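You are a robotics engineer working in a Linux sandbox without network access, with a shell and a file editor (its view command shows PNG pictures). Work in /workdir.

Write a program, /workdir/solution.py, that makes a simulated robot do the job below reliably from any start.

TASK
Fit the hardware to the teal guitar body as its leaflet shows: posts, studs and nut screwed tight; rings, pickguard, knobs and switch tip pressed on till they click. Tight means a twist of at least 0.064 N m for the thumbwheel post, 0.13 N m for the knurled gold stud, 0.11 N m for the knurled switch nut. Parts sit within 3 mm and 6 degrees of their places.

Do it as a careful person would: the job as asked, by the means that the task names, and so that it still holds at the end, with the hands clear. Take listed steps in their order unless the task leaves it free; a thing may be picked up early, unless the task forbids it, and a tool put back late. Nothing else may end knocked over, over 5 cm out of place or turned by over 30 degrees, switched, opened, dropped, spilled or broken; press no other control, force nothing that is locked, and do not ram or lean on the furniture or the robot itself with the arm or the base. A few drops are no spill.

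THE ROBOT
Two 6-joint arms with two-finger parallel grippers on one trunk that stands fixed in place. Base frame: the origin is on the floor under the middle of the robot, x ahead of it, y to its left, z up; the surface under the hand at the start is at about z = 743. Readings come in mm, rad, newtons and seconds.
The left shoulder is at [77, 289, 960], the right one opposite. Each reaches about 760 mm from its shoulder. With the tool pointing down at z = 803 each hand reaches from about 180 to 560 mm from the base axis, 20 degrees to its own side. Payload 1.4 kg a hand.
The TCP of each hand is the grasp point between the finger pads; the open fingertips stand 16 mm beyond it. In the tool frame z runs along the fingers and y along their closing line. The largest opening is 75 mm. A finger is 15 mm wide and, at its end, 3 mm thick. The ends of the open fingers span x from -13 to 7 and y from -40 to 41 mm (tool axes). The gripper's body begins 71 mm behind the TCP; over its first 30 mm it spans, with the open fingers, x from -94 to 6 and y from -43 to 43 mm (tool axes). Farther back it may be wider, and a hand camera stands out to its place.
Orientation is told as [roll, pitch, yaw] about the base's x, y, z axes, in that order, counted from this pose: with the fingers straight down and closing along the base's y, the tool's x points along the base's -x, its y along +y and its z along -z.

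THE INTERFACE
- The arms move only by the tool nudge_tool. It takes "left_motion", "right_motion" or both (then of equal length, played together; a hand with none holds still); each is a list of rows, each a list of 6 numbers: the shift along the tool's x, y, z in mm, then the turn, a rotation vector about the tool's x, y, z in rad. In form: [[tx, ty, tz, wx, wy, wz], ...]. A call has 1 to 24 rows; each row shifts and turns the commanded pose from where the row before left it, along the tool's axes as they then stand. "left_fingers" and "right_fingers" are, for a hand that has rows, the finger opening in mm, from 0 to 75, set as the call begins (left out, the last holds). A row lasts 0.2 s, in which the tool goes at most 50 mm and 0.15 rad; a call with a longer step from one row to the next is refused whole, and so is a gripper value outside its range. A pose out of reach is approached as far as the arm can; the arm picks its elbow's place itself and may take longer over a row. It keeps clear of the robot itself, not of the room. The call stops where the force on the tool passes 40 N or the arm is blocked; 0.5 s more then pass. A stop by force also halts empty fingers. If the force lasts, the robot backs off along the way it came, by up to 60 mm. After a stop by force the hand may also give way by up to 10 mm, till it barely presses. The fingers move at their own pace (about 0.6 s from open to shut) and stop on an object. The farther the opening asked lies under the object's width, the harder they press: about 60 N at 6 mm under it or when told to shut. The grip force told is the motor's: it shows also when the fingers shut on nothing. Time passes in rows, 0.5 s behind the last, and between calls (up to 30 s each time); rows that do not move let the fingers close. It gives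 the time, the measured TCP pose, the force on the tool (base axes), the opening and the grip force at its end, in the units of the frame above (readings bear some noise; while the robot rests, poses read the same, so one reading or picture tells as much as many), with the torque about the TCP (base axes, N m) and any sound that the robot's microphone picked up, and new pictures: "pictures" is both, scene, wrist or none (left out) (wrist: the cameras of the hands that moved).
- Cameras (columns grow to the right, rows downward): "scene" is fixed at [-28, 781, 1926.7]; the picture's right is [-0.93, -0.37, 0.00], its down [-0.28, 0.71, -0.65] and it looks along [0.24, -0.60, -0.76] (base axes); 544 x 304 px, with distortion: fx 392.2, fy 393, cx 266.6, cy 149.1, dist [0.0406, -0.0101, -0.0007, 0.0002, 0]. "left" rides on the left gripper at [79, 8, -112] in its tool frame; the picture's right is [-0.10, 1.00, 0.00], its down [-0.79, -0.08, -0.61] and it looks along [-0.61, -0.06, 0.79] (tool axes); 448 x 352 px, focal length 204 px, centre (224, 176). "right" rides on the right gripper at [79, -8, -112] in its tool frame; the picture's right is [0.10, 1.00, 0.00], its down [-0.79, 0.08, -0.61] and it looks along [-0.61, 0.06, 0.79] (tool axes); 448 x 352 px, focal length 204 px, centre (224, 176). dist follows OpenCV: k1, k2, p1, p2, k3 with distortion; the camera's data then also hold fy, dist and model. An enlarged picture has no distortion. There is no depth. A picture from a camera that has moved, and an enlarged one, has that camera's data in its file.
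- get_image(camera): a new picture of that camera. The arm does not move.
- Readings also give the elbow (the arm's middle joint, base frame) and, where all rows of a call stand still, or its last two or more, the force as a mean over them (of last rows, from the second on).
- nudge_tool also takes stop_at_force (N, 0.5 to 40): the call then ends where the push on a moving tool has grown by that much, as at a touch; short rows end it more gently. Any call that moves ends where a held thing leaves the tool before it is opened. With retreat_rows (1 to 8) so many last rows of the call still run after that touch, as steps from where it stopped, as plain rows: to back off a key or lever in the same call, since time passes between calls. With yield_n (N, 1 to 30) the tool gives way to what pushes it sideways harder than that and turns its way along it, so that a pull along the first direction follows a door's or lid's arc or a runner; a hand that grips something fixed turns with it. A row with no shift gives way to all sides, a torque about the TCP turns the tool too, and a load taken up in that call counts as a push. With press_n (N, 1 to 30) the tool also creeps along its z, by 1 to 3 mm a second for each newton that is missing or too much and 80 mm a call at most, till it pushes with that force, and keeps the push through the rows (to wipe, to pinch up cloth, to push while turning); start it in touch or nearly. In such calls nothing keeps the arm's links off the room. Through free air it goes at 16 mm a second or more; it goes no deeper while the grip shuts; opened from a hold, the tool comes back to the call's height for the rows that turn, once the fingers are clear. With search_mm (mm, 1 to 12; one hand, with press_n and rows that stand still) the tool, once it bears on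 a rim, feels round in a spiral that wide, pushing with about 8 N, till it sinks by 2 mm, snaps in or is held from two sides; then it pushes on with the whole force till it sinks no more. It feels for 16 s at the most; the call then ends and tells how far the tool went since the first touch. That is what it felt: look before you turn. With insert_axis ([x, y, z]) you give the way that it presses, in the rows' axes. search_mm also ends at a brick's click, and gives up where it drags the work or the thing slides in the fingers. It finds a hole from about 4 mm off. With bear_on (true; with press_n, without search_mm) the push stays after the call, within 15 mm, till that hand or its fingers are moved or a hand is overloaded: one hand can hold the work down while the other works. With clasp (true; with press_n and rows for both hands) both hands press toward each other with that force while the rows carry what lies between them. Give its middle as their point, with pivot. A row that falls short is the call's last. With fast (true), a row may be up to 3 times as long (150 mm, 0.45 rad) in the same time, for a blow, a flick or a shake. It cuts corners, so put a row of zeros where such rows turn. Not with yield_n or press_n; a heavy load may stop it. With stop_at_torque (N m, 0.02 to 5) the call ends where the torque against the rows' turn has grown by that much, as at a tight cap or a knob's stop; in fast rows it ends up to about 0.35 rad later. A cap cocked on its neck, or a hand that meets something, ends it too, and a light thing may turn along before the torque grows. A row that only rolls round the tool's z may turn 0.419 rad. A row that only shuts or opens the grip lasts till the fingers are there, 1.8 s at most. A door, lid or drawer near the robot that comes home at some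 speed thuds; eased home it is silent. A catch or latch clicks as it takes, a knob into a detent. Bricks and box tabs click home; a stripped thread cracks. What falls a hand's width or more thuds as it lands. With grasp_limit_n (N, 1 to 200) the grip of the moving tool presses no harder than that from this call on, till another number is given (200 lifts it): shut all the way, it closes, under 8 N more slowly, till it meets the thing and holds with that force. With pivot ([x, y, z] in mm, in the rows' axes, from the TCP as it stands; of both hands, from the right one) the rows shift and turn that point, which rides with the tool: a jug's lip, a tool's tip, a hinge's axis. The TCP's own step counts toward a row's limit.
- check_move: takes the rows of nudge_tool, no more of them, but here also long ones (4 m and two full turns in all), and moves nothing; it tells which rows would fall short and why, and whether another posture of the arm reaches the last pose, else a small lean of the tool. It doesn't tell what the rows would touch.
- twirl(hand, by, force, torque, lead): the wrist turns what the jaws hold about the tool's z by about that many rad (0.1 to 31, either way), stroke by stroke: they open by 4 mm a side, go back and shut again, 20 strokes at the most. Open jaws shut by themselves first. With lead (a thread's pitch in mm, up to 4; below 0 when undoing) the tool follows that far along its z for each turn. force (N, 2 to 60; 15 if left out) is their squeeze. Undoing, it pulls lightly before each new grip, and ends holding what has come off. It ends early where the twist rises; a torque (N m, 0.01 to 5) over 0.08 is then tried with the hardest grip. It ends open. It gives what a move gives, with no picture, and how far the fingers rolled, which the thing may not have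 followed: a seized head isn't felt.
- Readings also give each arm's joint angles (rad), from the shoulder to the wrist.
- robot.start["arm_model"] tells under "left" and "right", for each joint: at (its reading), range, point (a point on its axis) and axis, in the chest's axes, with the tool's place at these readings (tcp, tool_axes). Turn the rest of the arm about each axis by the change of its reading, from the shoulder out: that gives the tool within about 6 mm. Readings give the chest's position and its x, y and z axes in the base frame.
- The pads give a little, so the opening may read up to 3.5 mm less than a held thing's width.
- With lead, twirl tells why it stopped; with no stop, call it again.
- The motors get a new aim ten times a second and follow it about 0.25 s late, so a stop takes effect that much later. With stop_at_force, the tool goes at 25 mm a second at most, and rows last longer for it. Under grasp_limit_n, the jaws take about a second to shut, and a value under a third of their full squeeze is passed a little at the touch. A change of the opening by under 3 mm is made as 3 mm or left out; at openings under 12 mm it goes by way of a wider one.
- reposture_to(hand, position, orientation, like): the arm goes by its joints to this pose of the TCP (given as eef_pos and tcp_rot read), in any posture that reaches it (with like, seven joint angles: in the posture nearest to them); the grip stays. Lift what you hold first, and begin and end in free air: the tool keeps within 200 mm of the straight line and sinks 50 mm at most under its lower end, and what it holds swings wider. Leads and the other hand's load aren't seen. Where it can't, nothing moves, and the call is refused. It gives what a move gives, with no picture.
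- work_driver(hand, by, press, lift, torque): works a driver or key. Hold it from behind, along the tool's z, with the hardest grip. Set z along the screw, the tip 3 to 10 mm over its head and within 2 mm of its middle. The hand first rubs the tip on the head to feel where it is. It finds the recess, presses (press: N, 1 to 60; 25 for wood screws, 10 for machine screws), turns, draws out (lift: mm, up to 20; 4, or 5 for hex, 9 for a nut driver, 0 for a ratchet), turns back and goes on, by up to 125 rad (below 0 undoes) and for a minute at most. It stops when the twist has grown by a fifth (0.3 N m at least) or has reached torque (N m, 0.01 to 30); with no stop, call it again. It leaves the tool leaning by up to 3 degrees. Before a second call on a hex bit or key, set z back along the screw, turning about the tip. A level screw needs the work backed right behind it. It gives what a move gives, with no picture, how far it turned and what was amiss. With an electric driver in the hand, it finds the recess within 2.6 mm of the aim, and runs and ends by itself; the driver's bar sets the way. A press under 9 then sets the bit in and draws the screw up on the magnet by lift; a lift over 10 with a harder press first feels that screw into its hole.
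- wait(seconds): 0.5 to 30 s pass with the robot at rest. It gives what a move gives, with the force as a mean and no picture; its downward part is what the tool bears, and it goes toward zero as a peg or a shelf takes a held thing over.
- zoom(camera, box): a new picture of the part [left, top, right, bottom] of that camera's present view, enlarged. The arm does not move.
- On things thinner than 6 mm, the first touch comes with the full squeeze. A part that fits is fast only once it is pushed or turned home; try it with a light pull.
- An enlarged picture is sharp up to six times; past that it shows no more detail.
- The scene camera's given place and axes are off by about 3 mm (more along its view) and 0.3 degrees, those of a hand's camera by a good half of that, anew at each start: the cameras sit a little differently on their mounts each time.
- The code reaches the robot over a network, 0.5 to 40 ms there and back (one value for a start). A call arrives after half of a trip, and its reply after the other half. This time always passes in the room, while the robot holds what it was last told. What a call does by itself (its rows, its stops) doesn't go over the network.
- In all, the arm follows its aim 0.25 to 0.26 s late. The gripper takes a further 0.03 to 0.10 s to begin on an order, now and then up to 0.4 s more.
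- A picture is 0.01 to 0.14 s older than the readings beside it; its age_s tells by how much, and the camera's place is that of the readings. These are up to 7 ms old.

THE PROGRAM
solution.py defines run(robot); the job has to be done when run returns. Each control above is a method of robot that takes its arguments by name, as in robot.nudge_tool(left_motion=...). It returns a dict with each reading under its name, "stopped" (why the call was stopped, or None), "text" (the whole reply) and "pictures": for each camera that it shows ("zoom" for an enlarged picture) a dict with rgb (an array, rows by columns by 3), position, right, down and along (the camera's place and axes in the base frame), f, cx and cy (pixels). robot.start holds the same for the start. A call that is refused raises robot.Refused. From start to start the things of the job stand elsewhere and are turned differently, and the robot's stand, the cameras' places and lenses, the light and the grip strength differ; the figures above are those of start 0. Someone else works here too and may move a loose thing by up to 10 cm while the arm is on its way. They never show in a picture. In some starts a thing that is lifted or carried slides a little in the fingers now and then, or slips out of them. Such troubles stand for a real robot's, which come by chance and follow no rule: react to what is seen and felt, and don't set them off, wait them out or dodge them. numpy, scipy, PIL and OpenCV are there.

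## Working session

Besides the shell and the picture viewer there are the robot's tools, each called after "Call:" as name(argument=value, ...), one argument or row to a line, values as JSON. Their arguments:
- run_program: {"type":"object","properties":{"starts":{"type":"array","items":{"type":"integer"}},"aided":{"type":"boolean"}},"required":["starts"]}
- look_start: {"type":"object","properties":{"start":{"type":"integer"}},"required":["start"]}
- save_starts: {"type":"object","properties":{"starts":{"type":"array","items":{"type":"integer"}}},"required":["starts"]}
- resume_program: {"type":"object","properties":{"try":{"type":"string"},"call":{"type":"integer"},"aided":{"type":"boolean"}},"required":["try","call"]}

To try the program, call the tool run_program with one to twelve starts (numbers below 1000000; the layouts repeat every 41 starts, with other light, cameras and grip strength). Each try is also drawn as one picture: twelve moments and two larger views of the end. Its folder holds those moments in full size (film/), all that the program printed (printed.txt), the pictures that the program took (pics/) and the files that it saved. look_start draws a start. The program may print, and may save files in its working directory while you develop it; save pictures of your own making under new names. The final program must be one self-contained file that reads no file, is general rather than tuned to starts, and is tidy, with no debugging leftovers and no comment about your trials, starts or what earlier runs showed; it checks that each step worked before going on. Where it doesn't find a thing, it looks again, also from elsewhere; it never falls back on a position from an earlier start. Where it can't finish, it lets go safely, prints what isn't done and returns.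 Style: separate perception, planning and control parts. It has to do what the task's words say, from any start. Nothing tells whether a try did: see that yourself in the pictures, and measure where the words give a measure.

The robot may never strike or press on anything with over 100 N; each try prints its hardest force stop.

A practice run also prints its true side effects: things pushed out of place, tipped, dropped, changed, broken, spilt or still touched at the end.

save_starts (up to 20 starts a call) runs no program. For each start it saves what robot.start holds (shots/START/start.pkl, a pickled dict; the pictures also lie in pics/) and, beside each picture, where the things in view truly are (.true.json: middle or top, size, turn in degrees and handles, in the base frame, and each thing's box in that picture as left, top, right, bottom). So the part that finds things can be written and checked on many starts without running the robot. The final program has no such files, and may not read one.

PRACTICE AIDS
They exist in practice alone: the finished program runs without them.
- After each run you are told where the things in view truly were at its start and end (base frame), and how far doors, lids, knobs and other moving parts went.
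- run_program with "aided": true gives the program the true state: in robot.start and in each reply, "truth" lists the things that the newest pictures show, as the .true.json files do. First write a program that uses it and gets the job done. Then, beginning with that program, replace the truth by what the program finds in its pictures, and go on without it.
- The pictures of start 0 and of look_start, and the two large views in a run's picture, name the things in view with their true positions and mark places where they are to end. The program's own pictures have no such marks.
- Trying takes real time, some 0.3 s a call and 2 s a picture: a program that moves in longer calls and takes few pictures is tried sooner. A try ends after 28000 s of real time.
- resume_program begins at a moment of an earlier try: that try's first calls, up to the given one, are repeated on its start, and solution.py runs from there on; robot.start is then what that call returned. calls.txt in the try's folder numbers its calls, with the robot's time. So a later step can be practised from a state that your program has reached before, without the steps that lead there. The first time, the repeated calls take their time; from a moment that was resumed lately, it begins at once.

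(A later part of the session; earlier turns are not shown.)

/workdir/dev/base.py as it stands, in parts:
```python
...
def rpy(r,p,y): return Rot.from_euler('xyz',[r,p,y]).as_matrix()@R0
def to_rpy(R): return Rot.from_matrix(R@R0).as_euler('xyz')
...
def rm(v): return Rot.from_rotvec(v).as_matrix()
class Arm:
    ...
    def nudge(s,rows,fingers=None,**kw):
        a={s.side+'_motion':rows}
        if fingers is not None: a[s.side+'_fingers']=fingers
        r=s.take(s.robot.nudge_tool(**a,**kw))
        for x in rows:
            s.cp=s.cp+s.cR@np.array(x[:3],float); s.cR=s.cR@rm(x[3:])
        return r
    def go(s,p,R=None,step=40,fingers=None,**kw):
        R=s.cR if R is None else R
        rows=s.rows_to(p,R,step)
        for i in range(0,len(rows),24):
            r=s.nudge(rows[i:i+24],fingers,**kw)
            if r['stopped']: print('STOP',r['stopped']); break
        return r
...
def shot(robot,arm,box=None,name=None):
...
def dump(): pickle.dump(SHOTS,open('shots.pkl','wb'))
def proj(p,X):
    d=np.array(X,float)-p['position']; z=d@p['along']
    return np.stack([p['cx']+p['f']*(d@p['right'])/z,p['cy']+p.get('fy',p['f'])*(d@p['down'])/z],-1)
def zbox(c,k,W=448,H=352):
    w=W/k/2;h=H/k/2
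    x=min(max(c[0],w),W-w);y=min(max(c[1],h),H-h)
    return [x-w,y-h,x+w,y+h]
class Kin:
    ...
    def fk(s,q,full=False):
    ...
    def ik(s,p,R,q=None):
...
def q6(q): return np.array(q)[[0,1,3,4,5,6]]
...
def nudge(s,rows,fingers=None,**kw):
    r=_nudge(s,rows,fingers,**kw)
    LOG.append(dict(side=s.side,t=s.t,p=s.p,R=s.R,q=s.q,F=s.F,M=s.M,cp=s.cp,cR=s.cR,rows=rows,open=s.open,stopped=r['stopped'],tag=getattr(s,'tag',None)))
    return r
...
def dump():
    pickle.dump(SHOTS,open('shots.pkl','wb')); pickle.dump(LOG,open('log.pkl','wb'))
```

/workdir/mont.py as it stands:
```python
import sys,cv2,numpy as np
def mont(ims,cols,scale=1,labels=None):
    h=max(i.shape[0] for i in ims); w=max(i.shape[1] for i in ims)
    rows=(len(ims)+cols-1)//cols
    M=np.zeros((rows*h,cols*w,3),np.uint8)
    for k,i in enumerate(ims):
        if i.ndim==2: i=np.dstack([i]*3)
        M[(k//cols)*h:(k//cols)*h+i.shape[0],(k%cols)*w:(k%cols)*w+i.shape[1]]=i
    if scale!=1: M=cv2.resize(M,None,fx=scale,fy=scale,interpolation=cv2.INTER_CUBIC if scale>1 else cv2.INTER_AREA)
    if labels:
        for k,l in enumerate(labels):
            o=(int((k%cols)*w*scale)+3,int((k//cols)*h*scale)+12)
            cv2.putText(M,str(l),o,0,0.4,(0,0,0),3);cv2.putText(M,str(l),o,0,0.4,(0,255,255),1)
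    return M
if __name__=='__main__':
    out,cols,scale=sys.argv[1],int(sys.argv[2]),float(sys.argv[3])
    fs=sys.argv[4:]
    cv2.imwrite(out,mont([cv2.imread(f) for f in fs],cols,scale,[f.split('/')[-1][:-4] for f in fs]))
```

Call:
run_program(
  starts=[1],
  aided=true,
)

```text
start 1: the program ran to its end; ended at 94 s after 101 calls; force stops 0; side effects: none; picture: runs/006_start1/film.png
truly, at the start (base frame, mm): cream humbucker middle [285.0, -396.0, 751.0], turned -24.0 degrees; silver humbucker middle [222.0, -523.0, 751.0], turned -93.0 degrees; saddle bridge middle [438.0, 449.0, 746.0], turned -37.0 degrees; gold tailpiece middle [509.0, 235.0, 747.0], turned -4.0 degrees; round switch plate middle [331.0, -552.0, 741.0], turned 112.0 degrees; thumbwheel post middle [645.0, 172.0, 755.0], turned 111.0 degrees; thumbwheel post middle [574.0, 321.0, 755.0], turned -165.0 degrees; knurled gold stud middle [556.0, 190.0, 753.0], turned 143.0 degrees; knurled gold stud middle [200.0, 314.0, 753.0], turned -143.0 degrees; pickup ring middle [383.0, -382.0, 744.0], turned -89.0 degrees; pickup ring middle [336.0, -484.0, 744.0], turned -80.0 degrees; pickup ring middle [619.0, -440.0, 744.0], turned -59.0 degrees; cream pickguard middle [483.0, -435.0, 755.0], turned -92.0 degrees; amber volume knob middle [493.0, 350.0, 748.0], turned -143.0 degrees; amber volume knob middle [229.0, 249.0, 748.0], turned 37.0 degrees; black tone knob middle [237.0, 366.0, 748.0], turned 84.0 degrees
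truly, at the end (base frame, mm): cream humbucker middle [285.0, -396.0, 751.0], turned -24.0 degrees; silver humbucker middle [222.0, -523.0, 751.0], turned -93.0 degrees; black humbucker middle [209.0, -427.0, 751.0], turned 23.0 degrees; saddle bridge middle [438.0, 449.0, 746.0], turned -37.0 degrees; gold tailpiece middle [509.0, 235.0, 747.0], turned -4.0 degrees; round switch plate middle [331.0, -552.0, 741.0], turned 112.0 degrees; thumbwheel post middle [645.0, 172.0, 755.0], turned 111.0 degrees; thumbwheel post middle [574.0, 321.0, 755.0], turned -165.0 degrees; knurled gold stud middle [556.0, 190.0, 753.0], turned 143.0 degrees; knurled gold stud middle [200.0, 314.0, 753.0], turned -143.0 degrees; pickup ring middle [336.0, -484.0, 744.0], turned -80.0 degrees; pickup ring middle [619.0, -440.0, 744.0], turned -59.0 degrees; cream pickguard middle [483.0, -435.0, 755.0], turned -92.0 degrees; amber volume knob middle [493.0, 350.0, 748.0], turned -143.0 degrees; amber volume knob middle [229.0, 249.0, 748.0], turned 37.0 degrees; black tone knob middle [237.0, 366.0, 748.0], turned 84.0 degrees
```

```bash
cd /workdir; cat > dev/plot.py <<'E'
import numpy as np,cv2,sys
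sys.path.insert(0,'/workdir')
from mont import mont
COL=[(200,0,0),(0,0,220),(0,150,0),(0,150,200),(180,0,180),(120,120,0),(0,0,0)]
def plot(series,title='',W=500,H=220,dots=False):
    im=np.full((H,W,3),255,np.uint8)
    S=[(np.arange(len(s)),np.array(s,float)) if not isinstance(s,tuple) else (np.array(s[0],float),np.array(s[1],float)) for s in series]
    x0=min(np.nanmin(s[0]) for s in S);x1=max(np.nanmax(s[0]) for s in S)+1e-9;y0=min(np.nanmin(s[1]) for s in S);y1=max(np.nanmax(s[1]) for s in S)+1e-9
    X=lambda x:(45+(x-x0)/(x1-x0)*(W-55)); Y=lambda y:(H-18-(y-y0)/(y1-y0)*(H-36))
    for v in np.linspace(y0,y1,5):
        cv2.line(im,(45,int(Y(v))),(W,int(Y(v))),(225,225,225));cv2.putText(im,'%.4g'%v,(0,int(Y(v))+3),0,.33,(0,0,0))
    for v in np.linspace(x0,x1,5): cv2.putText(im,'%.4g'%v,(int(X(v))-22,H-4),0,.33,(0,0,0))
    for k,(x,y) in enumerate(S):
        m=np.isfinite(y);P=np.stack([X(x[m]),Y(y[m])],1).astype(np.int32)
        if dots:
            for p in P: cv2.circle(im,tuple(map(int,p)),2,COL[k%7],-1)
        else: cv2.polylines(im,[P],False,COL[k%7],1,cv2.LINE_AA)
    cv2.putText(im,title,(60,12),0,.4,(0,0,0))
    return im
def save(ims,cols=3,name='/workdir/v/a.png',scale=1,labels=None): cv2.imwrite(name,mont(ims,cols,scale,labels))
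E
cd dev; python3 - <<'E'
from base import *; from plot import *
st=pickle.load(open('/workdir/shots/1/start.pkl','rb'));k=Kin(st,'right')
L=pickle.load(open('/workdir/runs/006_start1/log.pkl','rb'))
qc=np.array([k.ik(l['cp'],l['cR']) for l in L]);q=np.array([q6(l['q']) for l in L])
qm=np.array([k.ik(l['p'],l['R']) for l in L])
ims=[plot([(qc[:,j]-qc[0,j])*1e3,(q[:,j]-qc[0,j])*1e3,(qm[:,j]-qc[0,j])*1e3],'joint %d mrad'%j) for j in range(6)]
ims+=[plot([[l['cp'][j] for l in L],[l['p'][j] for l in L]],'xyz'[j]) for j in range(3)]
ims+=[plot([[l['F'][j] for l in L] for j in range(3)],'F'),plot([[l['M'][j] for l in L] for j in range(3)],'M')]
save(ims)
E
```

```text
(no output)
```

View /workdir/v/a.png

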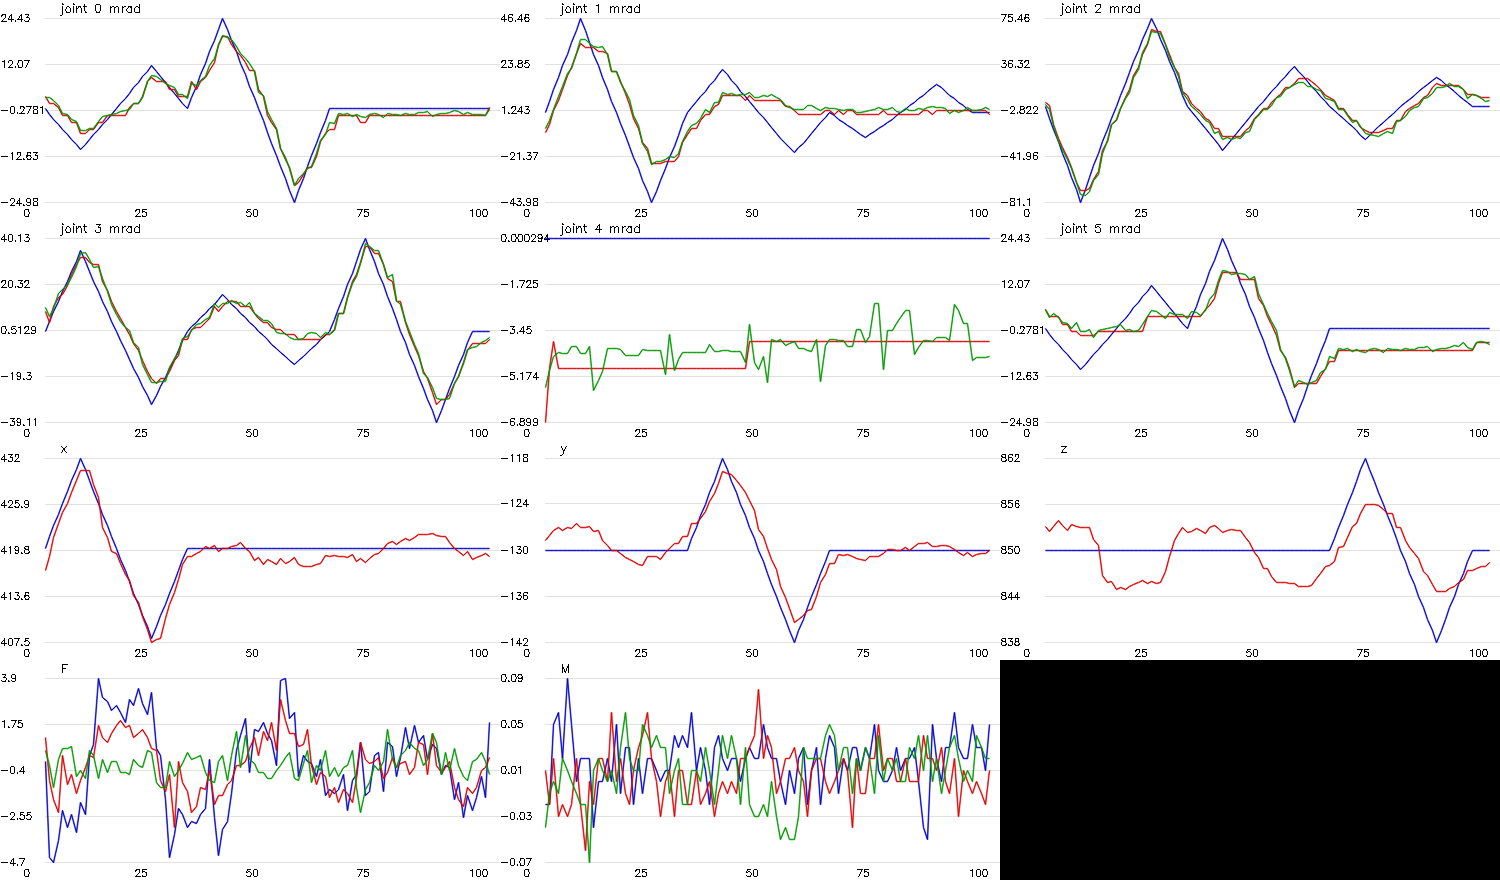

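```bash
cd /workdir; python3 - <<'E'
import sys,json; sys.path.insert(0,'/workdir/dev')
from base import *
for s in range(20):
    T=json.load(open(f'shots/{s}/pics/000_scene.true.json'))['things']
    o=[]
    for t in T:
        c=np.array(t['centre'][:2]); r=min(np.linalg.norm(c-[60,300]),np.linalg.norm(c-[60,-300]))
        if r>590 or r<170: o.append('%s %d'%(t['name'].split()[-1],r))
    print(s,o)
p=json.load(open('runs/003_start1/pics/004_zoom.json'));p={k:np.array(v) for k,v in p.items()}
def bp(p,u,v,z):
    d=p['along']+p['right']*(u-p['cx'])/p['f']+p['down']*(v-p['cy'])/p['f'];return p['position']+d*(z-p['position'][2])/d[2]
print('nut',bp(p,317,480-352,745),'tip',bp(p,226,572-352,750),'block',bp(p,306,515-352,755))
p=json.load(open('runs/003_start1/pics/003_zoom.json'));p={k:np.array(v) for k,v in p.items()}
for u,v in [(1261,127),(1299,127),(1267,190),(1305,184),(1289,219),(1252,237),(1298,255),(1332,229),(1384,201),(1441,195),(1338,151)]: print(bp(p,u-1088,v,788))
E
```

```text
0 ['ring 681']
1 ['post 598', 'stud 140']
2 ['stud 595']
3 ['stud 683', 'ring 637', 'knob 650']
4 ['plate 639', 'knob 722']
5 ['tailpiece 601', 'knob 151']
6 []
7 ['post 599', 'knob 613']
8 ['humbucker 600', 'tailpiece 708']
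9 ['tailpiece 661', 'plate 634', 'post 624', 'ring 731']
10 ['ring 593']
11 ['tailpiece 598']
12 ['tailpiece 605', 'knob 592']
13 ['humbucker 625']
14 ['stud 652', 'ring 682']
15 ['post 607']
16 ['bridge 684', 'plate 624', 'ring 603']
17 ['ring 665']
18 ['stud 642', 'ring 695']
19 ['tailpiece 715', 'plate 643', 'ring 682', 'knob 643']
nut [451.22 218.81 745.  ] tip [305.26 376.1  750.  ] block [388.38 238.18 755.  ]
[410.71  22.23 788.  ]
[405.91 -26.18 788.  ]
[328.41  21.76 788.  ]
[331.33 -26.5  788.  ]
[289.19  -2.3  788.  ]
[271.37  45.44 788.  ]
[243.64  -9.14 788.  ]
[271.48 -54.27 788.  ]
[ 300.03 -122.81  788.  ]
[ 300.53 -194.9   788.  ]
[369.62 -72.45 788.  ]
```

```bash
cd /workdir; cat >> dev/base.py <<'E'
def tiles(robot,a,k,ys,xs,name):
    for y in ys:
        for x in xs:
            shot(robot,a,zbox((x,y),k))['name']=name
def stitch(S):
    f=S[0]['f']
    x0=min(-p['cx']*f/p['f'] for p in S);y0=min(-p['cy']*f/p['f'] for p in S)
    x1=max((p['rgb'].shape[1]-p['cx'])*f/p['f'] for p in S);y1=max((p['rgb'].shape[0]-p['cy'])*f/p['f'] for p in S)
    W,H=int(x1-x0),int(y1-y0);M=np.zeros((H,W,3),np.uint8)
    for p in S:
        s=f/p['f'];A=np.array([[s,0,-x0-s*p['cx']],[0,s,-y0-s*p['cy']]])
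        cv2.warpAffine(p['rgb'],A,(W,H),M,flags=cv2.INTER_CUBIC,borderMode=cv2.BORDER_TRANSPARENT)
    q=dict(S[0]);q.update(rgb=M,cx=-x0,cy=-y0);return q
E
cat > solution.py <<'E'
import sys; sys.path.insert(0,'/workdir/dev')
from base import *
def run(robot):
    a=Arm(robot,'right'); l=Arm(robot,'left')
    views=[([430,-110,940],(0,0.1,0.3)),([380,-100,930],(0,0.3,0.0)),([420,-60,900],(0,0,1.4)),([400,-150,900],(0,0,-1.2)),([360,0,850],(0,0,0.6)),([470,-230,850],(0,0,0.2)),([330,-160,850],(0,0,0)),([400,-120,900],(0,-0.5,0.3))]
    for i,(p,e) in enumerate(views):
        a.go(p,rpy(*e)); a.nudge([[0]*6]*3)
        shot(robot,a)['name']='f%d'%i
        tiles(robot,a,3,[58,165],[75,224,373],'g%d'%i)
    a.go([330,-300,900],rpy(0,0,0))
    parts=dict(cream=(a,[285,-396,751]),silver=(a,[222,-523,751]),black=(a,[209,-427,751]),plate=(a,[331,-552,741]),ring=(a,[336,-484,744]),guard=(a,[483,-435,755]),
      bridge=(l,[438,449,746]),tail=(l,[509,235,747]),post=(l,[574,321,755]),stud=(l,[556,190,753]),amber=(l,[493,350,748]),nut=(l,[451,219,745]),tip=(l,[305,376,750]),tone=(l,[270,196,748]))
    for n,(arm,c) in parts.items():
        c=np.array(c,float); d=c[:2]-[60,300 if arm is l else -300]; az=np.arctan2(d[1],d[0]); r=np.linalg.norm(d)
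        big=n in ('cream','silver','black','ring','guard','bridge','tail')
        for j,(off,z,pit,dy) in enumerate([(30 if r<460 else -30,815,0.0,0),(-40,810,0,1.3),(-70,815,-0.7,0)]):
            if j==2 and r<330: off,z,pit,dy=-40,810,0,-1.3
            u=np.array([np.cos(az+dy),np.sin(az+dy),0])
            p=c+u*off;p[2]=z
            arm.go(p,rpy(0,pit,az+dy)); arm.nudge([[0]*6]*2)
            f=shot(robot,arm); f['name']='F'+n+str(j)
            uv=proj(f,c)
            if big: tiles(robot,arm,3,[uv[1]-50,uv[1]+50],[uv[0]-65,uv[0]+65],n+str(j))
            else: tiles(robot,arm,6,[uv[1]-26,uv[1]+26],[uv[0]],n+str(j))
    l.go([350,300,900],rpy(0,0,0))
    for o in (75,40,20,0):
        l.nudge([[0]*6]*5,fingers=o)
        tiles(robot,l,4,[160,230],[170,275],'fin%d'%o)
    dump()
E
```

```text
(no output)
```

Call:
run_program(
  starts=[1],
  aided=true,
)

```text
start 1: the program ran to its end; ended at 199 s after 346 calls; force stops 0; side effects: none; picture: runs/007_start1/film.png
truly, at the start (base frame, mm): cream humbucker middle [285.0, -396.0, 751.0], turned -24.0 degrees; silver humbucker middle [222.0, -523.0, 751.0], turned -93.0 degrees; saddle bridge middle [438.0, 449.0, 746.0], turned -37.0 degrees; gold tailpiece middle [509.0, 235.0, 747.0], turned -4.0 degrees; round switch plate middle [331.0, -552.0, 741.0], turned 112.0 degrees; thumbwheel post middle [645.0, 172.0, 755.0], turned 111.0 degrees; thumbwheel post middle [574.0, 321.0, 755.0], turned -165.0 degrees; knurled gold stud middle [556.0, 190.0, 753.0], turned 143.0 degrees; knurled gold stud middle [200.0, 314.0, 753.0], turned -143.0 degrees; pickup ring middle [383.0, -382.0, 744.0], turned -89.0 degrees; pickup ring middle [336.0, -484.0, 744.0], turned -80.0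 degrees; pickup ring middle [619.0, -440.0, 744.0], turned -59.0 degrees; cream pickguard middle [483.0, -435.0, 755.0], turned -92.0 degrees; amber volume knob middle [493.0, 350.0, 748.0], turned -143.0 degrees; amber volume knob middle [229.0, 249.0, 748.0], turned 37.0 degrees; black tone knob middle [237.0, 366.0, 748.0], turned 84.0 degrees
truly, at the end (base frame, mm): cream humbucker middle [285.0, -396.0, 751.0], turned -24.0 degrees; black humbucker middle [209.0, -427.0, 751.0], turned 23.0 degrees; saddle bridge middle [438.0, 449.0, 746.0], turned -37.0 degrees; gold tailpiece middle [509.0, 235.0, 747.0], turned -4.0 degrees; thumbwheel post middle [645.0, 172.0, 755.0], turned 111.0 degrees; thumbwheel post middle [574.0, 321.0, 755.0], turned -165.0 degrees; knurled gold stud middle [556.0, 190.0, 753.0], turned 143.0 degrees; knurled gold stud middle [200.0, 314.0, 753.0], turned -143.0 degrees; pickup ring middle [383.0, -382.0, 744.0], turned -89.0 degrees; pickup ring middle [619.0, -440.0, 744.0], turned -59.0 degrees; cream pickguard middle [483.0, -435.0, 755.0], turned -92.0 degrees; amber volume knob middle [493.0, 350.0, 748.0], turned -143.0 degrees; amber volume knob middle [229.0, 249.0, 748.0], turned 37.0 degrees; black tone knob middle [237.0, 366.0, 748.0], turned 84.0 degrees; black tone knob middle [270.0, 196.0, 748.0], turned 168.0 degrees; knurled switch nut middle [452.0, 220.0, 743.0], turned 74.0 degrees
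STOP stopped in row 6 (right hand): the arm was blocked (forearm on something outside); the commanded pose is now the measured one
STOP stopped in row 10 (right hand): the arm was blocked; the commanded pose is now the measured one
```

```bash
cd /workdir/dev; python3 - <<'E'
from base import *; from plot import *
L=pickle.load(open('/workdir/runs/007_start1/log.pkl','rb'))
st=pickle.load(open('/workdir/shots/1/start.pkl','rb'));k=Kin(st,'right')
for i,l in enumerate(L):
    if l['stopped']: print(i,l['t'],l['p'],to_rpy(l['R']),l['q'],l['cp'],to_rpy(l['cR']),l['F'],k.fk(q6(l['q']),True)[3], L[i-1]['p'],to_rpy(L[i-1]['R']))
S=pickle.load(open('/workdir/runs/007_start1/shots.pkl','rb'))
G={}
for p in S: G.setdefault(p['name'],[]).append(p)
G={k:stitch(v) for k,v in G.items()}
pickle.dump(G,open('G7.pkl','wb'))
save([G[n]['rgb'][::-1,::-1,::-1] for n in ('g1','g4')],1)
E
```

```text
23 44.4 [ 335.8 -472.9  805.7] [ 0.13  0.   -1.02] [-0.67  0.51  0.    1.92  0.67  1.45  0.36] [ 239.63 -547.27  815.  ] [ 0.    0.   -0.94] [-1.3  1.   0.8] [[  59.9  -300.3   919.2 ]
 [  75.63 -312.66  960.1 ]
 [ 176.96 -392.59 1190.34]
 [ 338.6  -520.17 1044.63]
 [ 372.04 -546.54  972.35]
 [ 344.9  -519.67  935.68]] [ 358.4 -374.3  800.3] [ 0.15  0.03 -1.54]
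35 71.2 [ 437.5 -484.3  822.2] [ 0.1   0.02 -0.83] [-0.53  0.85  0.    1.26  1.02  1.47  0.3 ] [ 352.97 -572.43  815.  ] [ 0.    0.   -0.75] [ 2.2 -1.   0.6] [[  59.9  -300.3   919.2 ]
 [  77.21 -310.32  960.1 ]
 [ 247.99 -409.69 1135.11]
 [ 456.35 -530.97 1060.85]
 [ 491.01 -551.14  987.17]
 [ 458.98 -528.31  951.74]] [ 338.6 -319.3  808. ] [ 0.07  0.11 -2.08]
```

View /workdir/v/a.png

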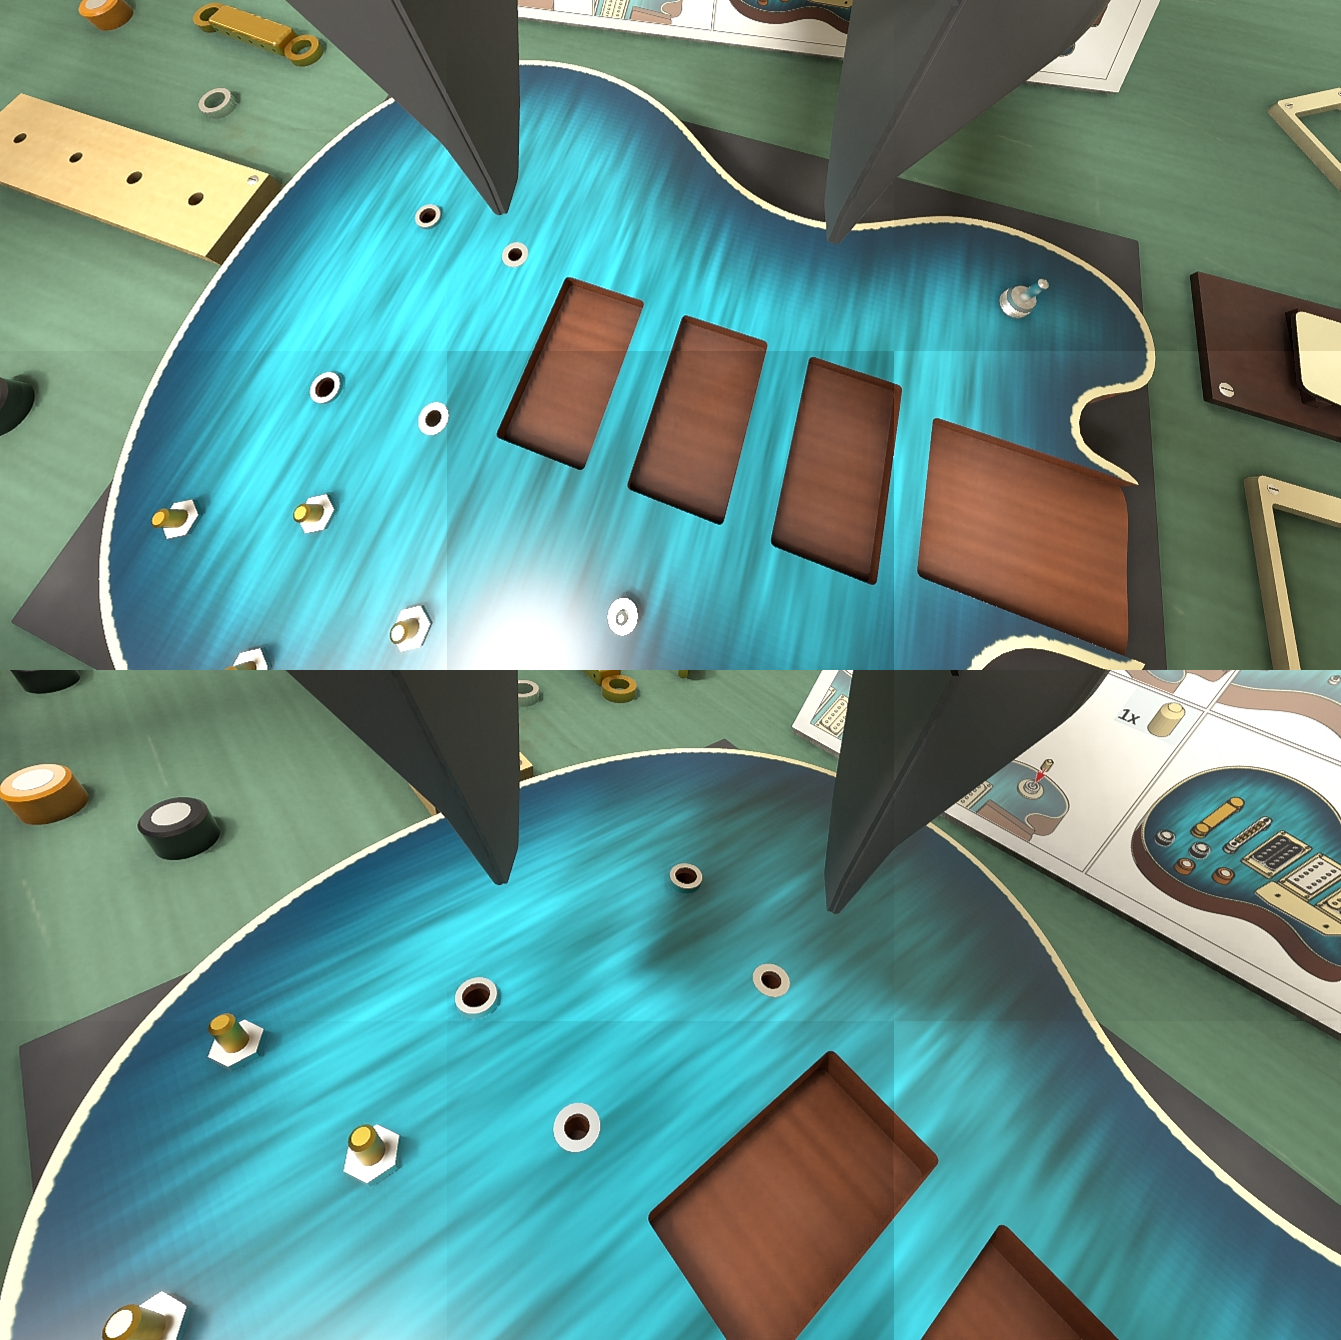

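```bash
cd /workdir/dev; python3 - <<'E'
from base import *; from plot import *
L=pickle.load(open('/workdir/runs/007_start1/log.pkl','rb'))
for i,l in enumerate(L):
    if 15<i<26 or (l['side']=='left' and np.linalg.norm(l['p']-l['cp'])>10 and np.any(l['rows'])): print(i,l['t'],len(l['rows']),l['p'],to_rpy(l['R']),l['q'],l['cp'],to_rpy(l['cR']),l['F'])
G=pickle.load(open('G7.pkl','rb'))
N=[n+str(j) for n in ('post','stud','amber','nut','tip','tone') for j in (0,2)]
save([G[n]['rgb'][::-1,::-1,::-1][100:560] for n in N],4,labels=N)
E
```

```text
16 30.5 5 [ 374.1 -313.4  900.2] [ 0.01 -0.16  0.14] [-0.04  0.22  0.    1.89  0.87  1.53 -0.18] [ 330. -300.  900.] [ 0.  0. -0.] [-2.2  0.6 -1.3]
17 31.9 4 [ 382.3 -421.4  810.9] [ 0.07 -0.13 -0.25] [-0.38  0.5   0.    1.89  0.63  1.49 -0.13] [ 312.59 -407.77  815.  ] [-0.   0.  -0.4] [-2.1  1.  -0.5]
18 32.8 2 [ 382.2 -421.8  810.9] [ 0.07 -0.13 -0.25] [-0.39  0.5   0.    1.89  0.63  1.49 -0.13] [ 312.59 -407.77  815.  ] [-0.   0.  -0.4] [-1.1  0.7 -0.2]
19 35.7 11 [ 340.6 -447.2  795.4] [-0.11 -0.1   1.05] [-0.39  0.34  0.    2.22  0.46  1.48 -1.43] [ 260.03 -427.25  810.  ] [0.  0.  0.9] [ 1.8 -0.5 -0.6]
20 36.7 2 [ 340.6 -447.1  795.4] [-0.11 -0.1   1.05] [-0.39  0.34  0.    2.22  0.46  1.48 -1.43] [ 260.03 -427.25  810.  ] [0.  0.  0.9] [ 1.2 -0.9 -0.8]
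21 41.6 21 [ 358.5 -374.4  800.4] [ 0.15  0.03 -1.54] [-0.42  0.34  0.    2.22  0.46  1.48  1.12] [ 290.28 -356.35  810.  ] [ 0.   0.  -1.7] [ 1.3 -1.4 -0.4]
22 42.5 2 [ 358.4 -374.3  800.3] [ 0.15  0.03 -1.54] [-0.42  0.34  0.    2.22  0.46  1.48  1.12] [ 290.28 -356.35  810.  ] [ 0.   0.  -1.7] [ 1.4 -0.8 -0.3]
23 44.4 6 [ 335.8 -472.9  805.7] [ 0.13  0.   -1.02] [-0.67  0.51  0.    1.92  0.67  1.45  0.36] [ 239.63 -547.27  815.  ] [ 0.    0.   -0.94] [-1.3  1.   0.8]
24 45.3 2 [ 336.1 -472.9  805.8] [ 0.13  0.   -1.02] [-0.67  0.51  0.    1.92  0.67  1.45  0.36] [ 239.63 -547.27  815.  ] [ 0.    0.   -0.94] [ 0.7 -0.2  0.1]
25 48.0 10 [ 283.8 -460.6  792.3] [ 0.04 -0.13  0.26] [-0.58  0.34  0.    2.23  0.52  1.45 -0.84] [ 184.53 -537.    810.  ] [0.   0.   0.36] [ 2.4 -1.5 -0.5]
59 114.7 7 [548.  229.8 821.5] [ 0.01 -0.05 -0.14] [0.14 1.3  0.   0.39 1.41 1.58 0.01] [538.69 230.7  815.  ] [-0.    0.   -0.14] [-2.7  0.2 -0.1]
65 125.7 6 [567.3 316.7 818.1] [-0.   -0.1   0.03] [-0.04  1.34  0.    0.3   1.39  1.56 -0.01] [544.03 319.78 815.  ] [0.   0.   0.04] [-1.6 -0.1  0.1]
67 127.9 11 [570.4 311.1 789.4] [-0.03 -0.09  0.26] [-0.04  1.36  0.    0.39  1.3   1.57  0.22] [564.88 282.05 810.  ] [ 0.   -0.    1.34] [-19.4  -1.7  -3. ]
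69 131.9 12 [558. 385. 826.] [ 0.05 -0.7  -1.05] [-0.31  0.86  0.    1.27  0.77  0.9  -1.26] [504.06 318.14 815.  ] [ 0.   -0.7   0.04] [2.3 0.3 0.7]
71 134.7 6 [454.1 303.  812.9] [-0.   -0.01 -1.29] [ 0.09  0.67  0.    1.62  0.86  1.56 -1.19] [526.71 196.5  815.  ] [-0.    0.   -0.22] [ 1.8 -0.6 -0.1]
73 138.5 11 [419.7 273.1 809.8] [-0.    0.01  0.  ] [0.07 0.67 0.   1.63 0.86 1.57 0.07] [537.21 154.69 810.  ] [ 0.   -0.    1.08] [ 1.1 -1.  -0.2]
75 142.6 12 [440.  341.  819.1] [ 0.01 -0.69 -1.3 ] [-0.3   0.57  0.    1.8   0.78  0.88 -1.59] [487.66 205.16 815.  ] [ 0.   -0.7  -0.22] [-3.4 -2.  -0.5]
77 145.4 6 [579.9 381.  825.2] [ 0.04 -0.12 -1.  ] [-0.11  1.3   0.    0.36  1.39  1.48 -1.1 ] [522.8  353.44 815.  ] [0.   0.   0.11] [-4.9 -0.1  0.7]
79 149.2 11 [508.9 386.4 795.6] [-0.09  0.04  0.3 ] [-0.23  1.13  0.    0.84  1.2   1.48  0.07] [486.79 310.48 810.  ] [ 0.   -0.    1.41] [ 6.2  0.6 -1.3]
81 153.2 12 [516.  461.3 810.4] [-0.   -0.78 -0.99] [-0.52  0.92  0.    1.24  0.93  0.79 -1.49] [423.46 341.97 815.  ] [ 0.   -0.7   0.11] [ 0.  -0.4 -0.5]
83 156.0 6 [426.9 354.2 810.9] [ 0.01 -0.09 -1.31] [-0.07  0.54  0.    1.82  0.76  1.48 -1.38] [480.38 212.91 815.  ] [-0.   0.  -0.2] [ 3.3  1.4 -0.5]
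85 159.8 11 [379.1 382.  804.3] [-0.08 -0.04 -0.02] [-0.26  0.55  0.    1.85  0.73  1.48 -0.28] [432.7  183.43 810.  ] [ 0.  -0.   1.1] [1.3 0.6 0.5]
87 163.7 12 [399.5 447.1 805.7] [ 0.02 -0.77 -1.31] [-0.62  0.73  0.    1.63  1.09  0.86 -2.05] [382.46 233.2  815.  ] [ 0.  -0.7 -0.2] [-2.2 -2.1  1. ]
89 166.9 7 [518.  565.6 805.5] [ 0.03 -0.12 -0.81] [-0.48  1.34  0.    0.36  1.39  1.47 -1.28] [333.65 384.89 815.  ] [0.  0.  0.3] [-3.3 -1.7  0.9]
91 170.7 11 [448.6 555.1 781.1] [-0.1   0.04  0.48] [-0.6   1.24  0.    0.68  1.27  1.47 -0.13] [306.2  336.02 810.  ] [0.  0.  1.6] [ 5.5  4.6 -0.1]
93 175.7 21 [493.4 596.5 780.9] [ 0.02 -0.1  -1.49] [-0.56  1.17  0.    0.79  1.21  1.48 -2.05] [283.36 409.64 810.  ] [-0. -0. -1.] [ 3.8  2.4 -0.9]
95 178.7 6 [397.8 393.1 803. ] [-0.03 -0.1  -0.95] [-0.2   0.54  0.    1.86  0.73  1.47 -1.16] [296.88 182.69 815.  ] [ 0.    0.   -0.46] [-1.3 -0.1 -0.6]
97 182.5 11 [343.8 404.  796.1] [-0.1   0.    0.34] [-0.4   0.51  0.    1.96  0.68  1.48 -0.06] [243.31 166.21 810.  ] [ 0.   -0.    0.84] [ 3.2  1.4 -0.2]
99 187.7 21 [395.3 436.9 795. ] [ 0.04 -0.08 -1.73] [-0.32  0.48  0.    1.99  0.67  1.48 -2.05] [277.52 235.29 810.  ] [-0.    0.   -1.76] [ 2.  -0.1 -2.1]
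101 192.1 14 [464.9 512.6 884.5] [-0.08 -0.05  0.02] [-0.47  1.01  0.    0.69  1.43  1.48 -0.45] [350. 300. 900.] [-0.  0. -0.] [-6.3 -3.4 -1.6]
```

View /workdir/v/a.png

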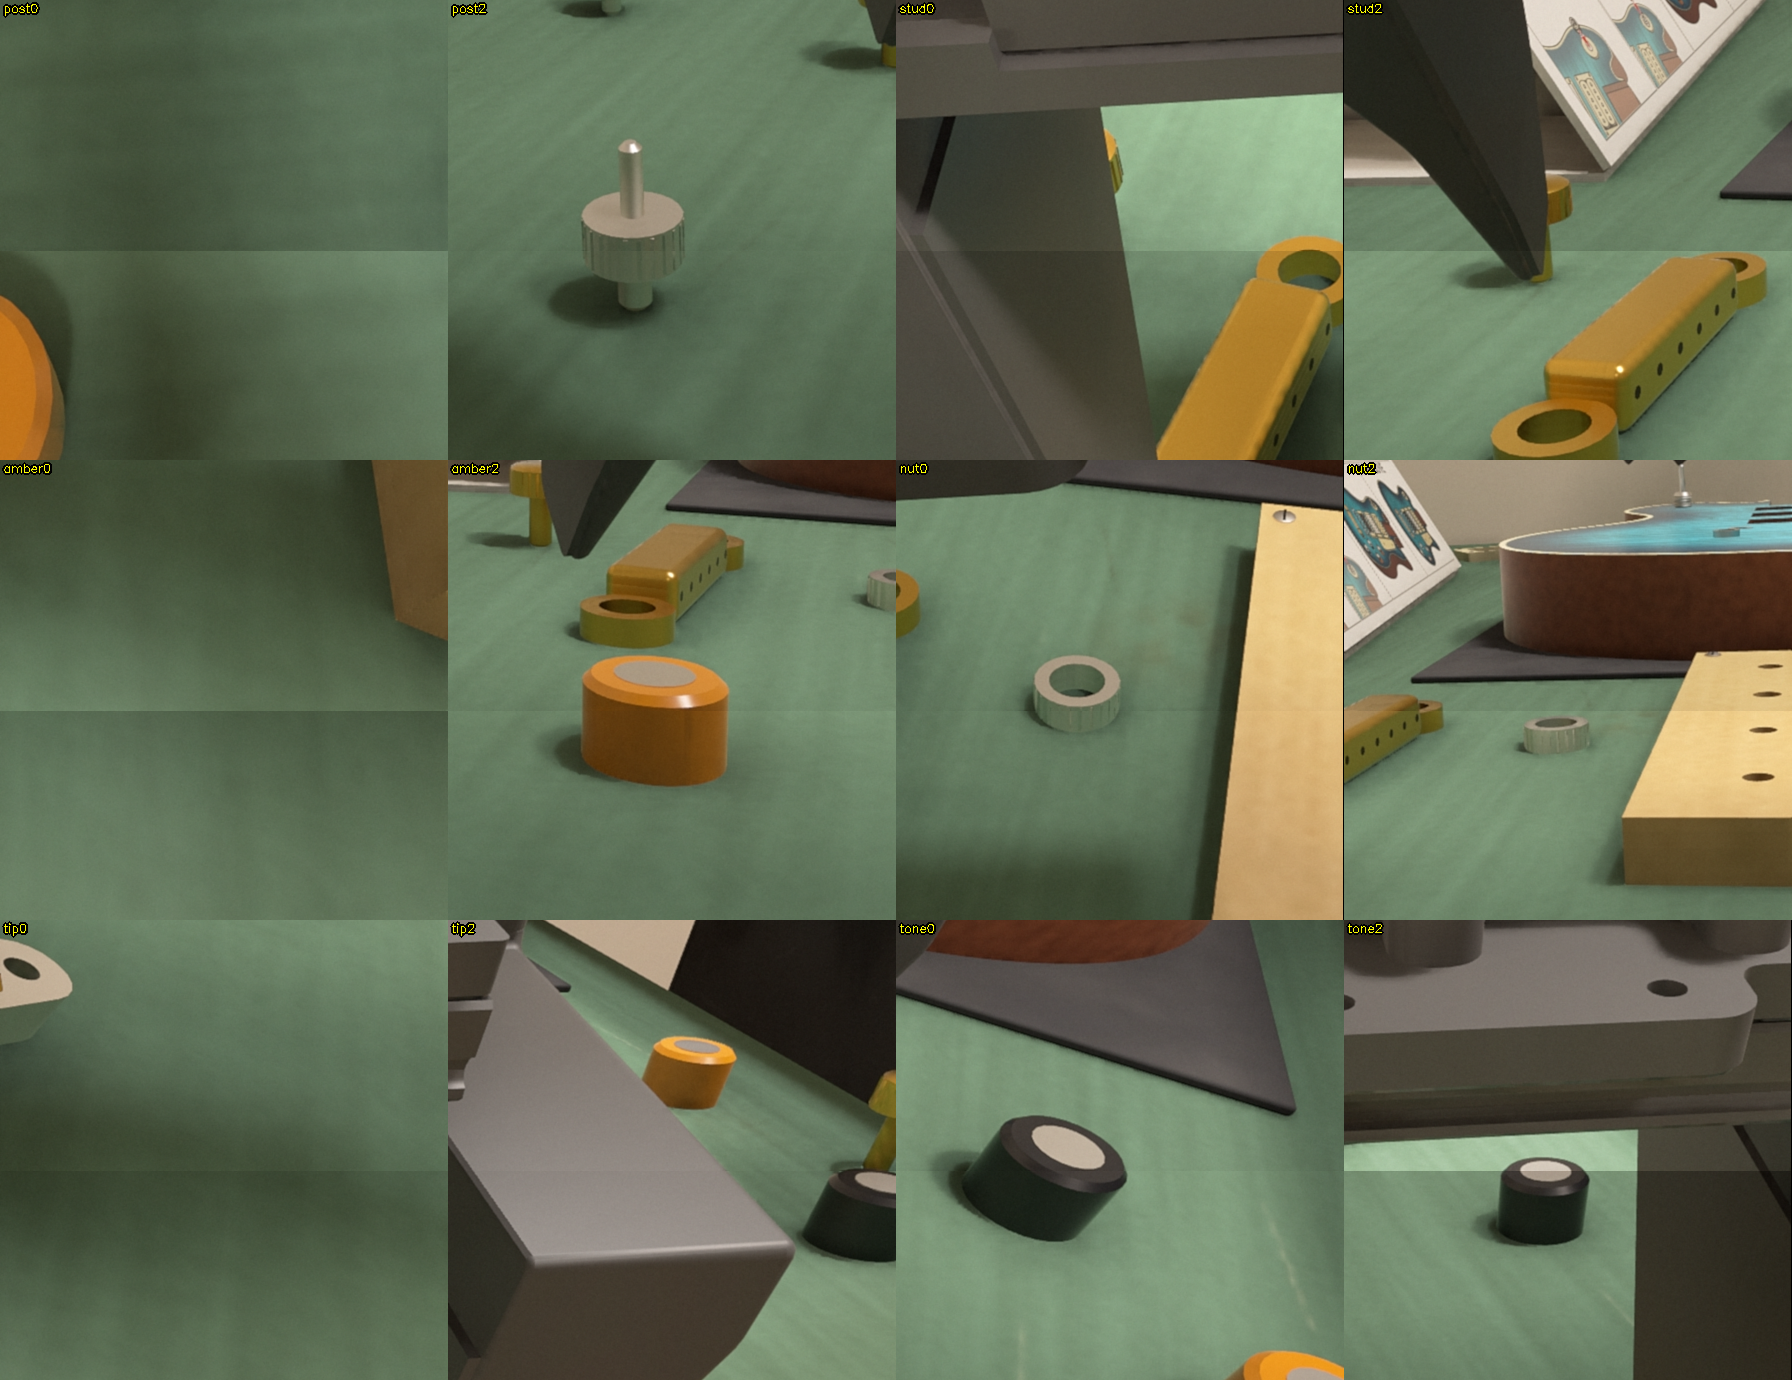

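View /workdir/runs/007_start1/film.png

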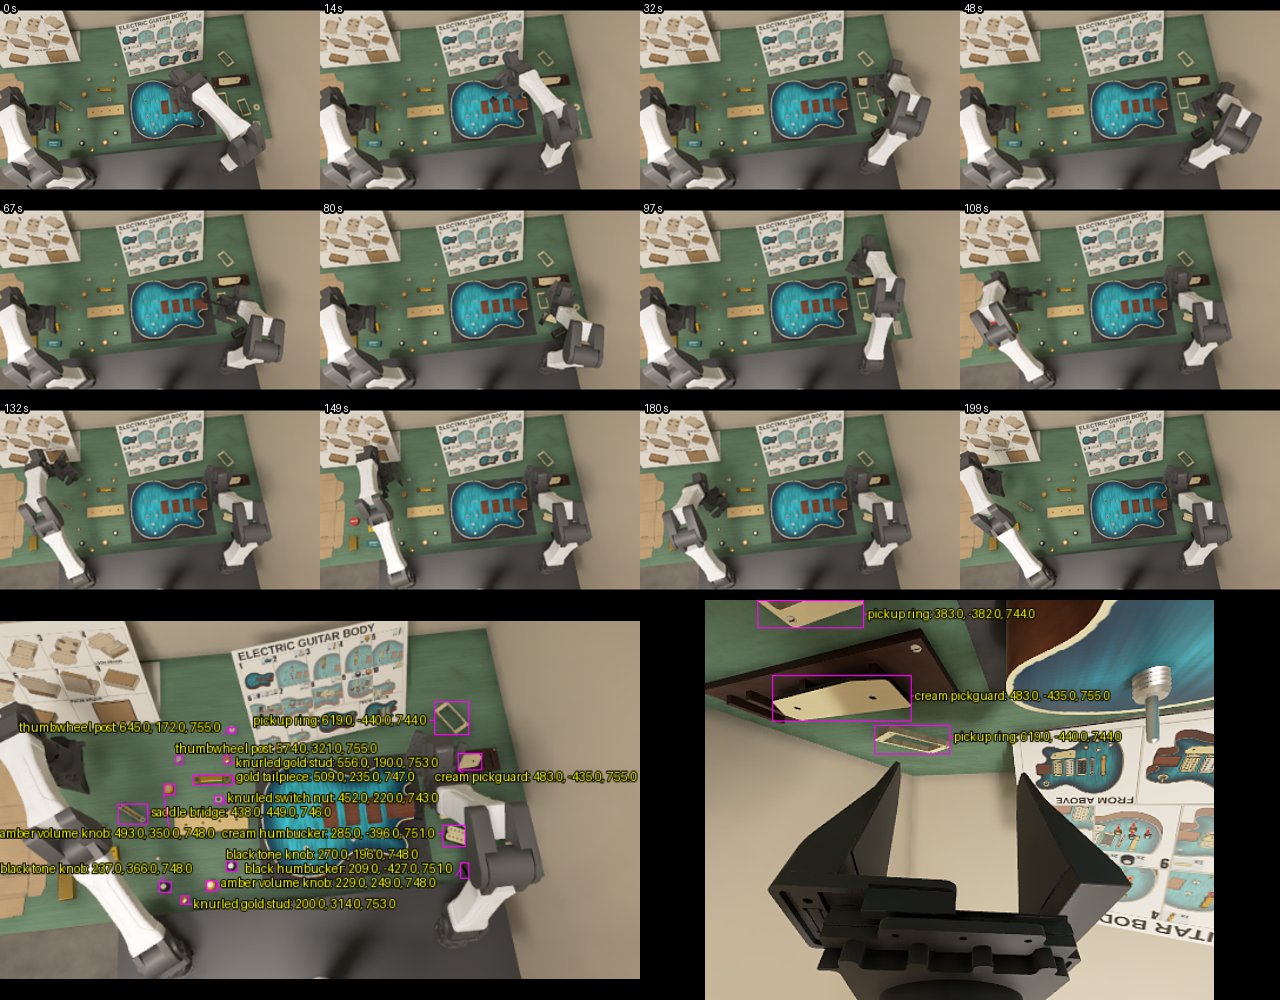

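```bash
cd /workdir/dev; cat > ba.py <<'E'
from base import *; from plot import *
from scipy.optimize import least_squares
S=pickle.load(open('/workdir/runs/007_start1/shots.pkl','rb'))
# pixel convention: full picture against zoom
f=[p for p in S if p['name']=='f1'][0]
for p in [p for p in S if p['name']=='g1'][:3]:
    s=f['f']/p['f']
    A=np.array([[s,0,f['cx']-.5-s*(p['cx']-.5)],[0,s,f['cy']-.5-s*(p['cy']-.5)]])
    g=lambda x:cv2.cvtColor(x,cv2.COLOR_RGB2GRAY).astype(np.float32)
    w=cv2.warpAffine(g(f['rgb']),A,(448,352),flags=cv2.WARP_INVERSE_MAP|cv2.INTER_CUBIC,borderMode=cv2.BORDER_REPLICATE)
    print(cv2.findTransformECC(cv2.GaussianBlur(g(p['rgb']),(0,0),1.3),w,np.eye(2,3,dtype=np.float32),cv2.MOTION_TRANSLATION)[1][:,2],p['f'],p['cx'],p['cy'])
Z=785
def cam(p): return np.stack([p['right'],p['down'],p['along']],1),np.array(p['position'])
def back(R,c,d):
    D=d@R.T; return c+D*((Z-c[2])/D[:,2])[:,None]
X0,Y0,res=600,150,0.3
def ortho(p,R,c,res=res):
    K=np.array([[p['f'],0,p['cx']-.5],[0,p['f'],p['cy']-.5],[0,0,1]])
    H=K@R.T@np.array([[0,-res,X0-c[0]],[-res,0,Y0-c[1]],[0,0,Z-c[2]]])
    sz=(int(520/res),int(420/res))
    return cv2.warpPerspective(p['rgb'],H,sz,flags=cv2.WARP_INVERSE_MAP|cv2.INTER_CUBIC),cv2.warpPerspective(np.ones(p['rgb'].shape[:2],np.uint8),H,sz,flags=cv2.WARP_INVERSE_MAP|cv2.INTER_NEAREST),H
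V=[[p for p in S if p['name']=='g%d'%i] for i in range(8)]
C=[cam(v[0]) for v in V]; C=[(Rot.from_matrix(R).as_matrix(),c) for R,c in C]; C0=list(C)
sift=cv2.SIFT_create(contrastThreshold=0.01)
for it in range(2):
    F=[]
    for v,(R,c) in zip(V,C):
        d=[];ds=[]
        for p in v:
            o,m,H=ortho(p,R,c);oi=o.astype(int)
            m=cv2.erode(m&((oi[...,2]-oi[...,0])>30).astype(np.uint8),np.ones((15,15)))
            k,de=sift.detectAndCompute(o[...,1].copy(),m)
            if not k: continue
            u=np.array([q.pt for q in k]);W=np.c_[X0-u[:,1]*res,Y0-u[:,0]*res,np.full(len(u),Z)]
            d.append((W-c)@R);ds.append(de)
        F.append((np.vstack(d),np.vstack(ds)))
    M=[]
    for i in range(8):
        for j in range(i):
            m=[a for a,b in cv2.BFMatcher().knnMatch(F[i][1],F[j][1],k=2) if a.distance<.75*b.distance]
            if len(m)<15: continue
            a=F[i][0][[x.queryIdx for x in m]];b=F[j][0][[x.trainIdx for x in m]]
            H,k=cv2.findHomography(back(*C[i],a)[:,:2],back(*C[j],b)[:,:2],cv2.RANSAC,.4);k=k.ravel()>0
            if k.sum()>20: M.append((i,j,a[k],b[k]))
    def cams(x): return [(rm(x[6*i:6*i+3])@R,c+x[6*i+3:6*i+6]) for i,(R,c) in enumerate(C0)]
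    def fun(x):
        K=cams(x)
        return np.concatenate([((back(*K[i],a)-back(*K[j],b))[:,:2]*200/np.mean([k[1][2]-Z for k in K])).ravel() for i,j,a,b in M]+[.01*(k[1]+k[0]@np.array([0,0,137.])-c[1]-c[0]@np.array([0,0,137.]))[:2] for k,c in zip(K,C0)])
    r=least_squares(fun,np.zeros(48),x_scale=np.tile([.01]*3+[2]*3,8));C=cams(r.x)
    print(len(M),sum(len(m[2]) for m in M),np.std(r.fun))
print(r.x.reshape(8,6)*[57.3,57.3,57.3,1,1,1])
acc=[]
for v,(R,c) in zip(V,C):
    A=None
    for p in v:
        o,m,H=ortho(p,R,c);m=cv2.erode(m,np.ones((5,5)))
        if A is None:A=np.full(o.shape,np.nan,np.float32)
        A[m>0]=o[m>0]
    acc.append(A)
O=np.nan_to_num(np.nanmedian(np.array(acc),0)).astype(np.uint8)
cv2.imwrite('/workdir/v/ortho.png',O[...,::-1]);pickle.dump(C,open('C7.pkl','wb'))
E
python3 ba.py 2>&1 | grep -v Warn
```

```text
  O=np.nan_to_num(np.nanmedian(np.array(acc),0)).astype(np.uint8)
[-0.07 -0.12] 613.2 670.8 527.8
[-0.37  0.61] 613.2 224.0 527.8
[ 0.04 -0.06] 613.2 -222.8 527.8
25 3290 0.1177491010133028
24 3551 0.11377380833865487
[[  0.9   -1.7    3.8   -0.93  -5.91  -9.12]
 [  1.09  -1.8    3.77  -1.29  -6.54  -9.91]
 [  0.26  -1.11   3.57   2.51   2.73  -5.67]
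 [ -0.32  -1.79   3.9  -11.28  -6.13  -5.87]
 [  0.36  -1.12   3.56   3.31  -4.34  -6.8 ]
 [ -0.31  -1.64   3.74   0.88  -6.4   -5.26]
 [  0.15  -1.7    3.65   0.32  -8.01  -6.09]
 [ -1.38  -2.16   3.06   2.67  -6.03  -1.9 ]]
```

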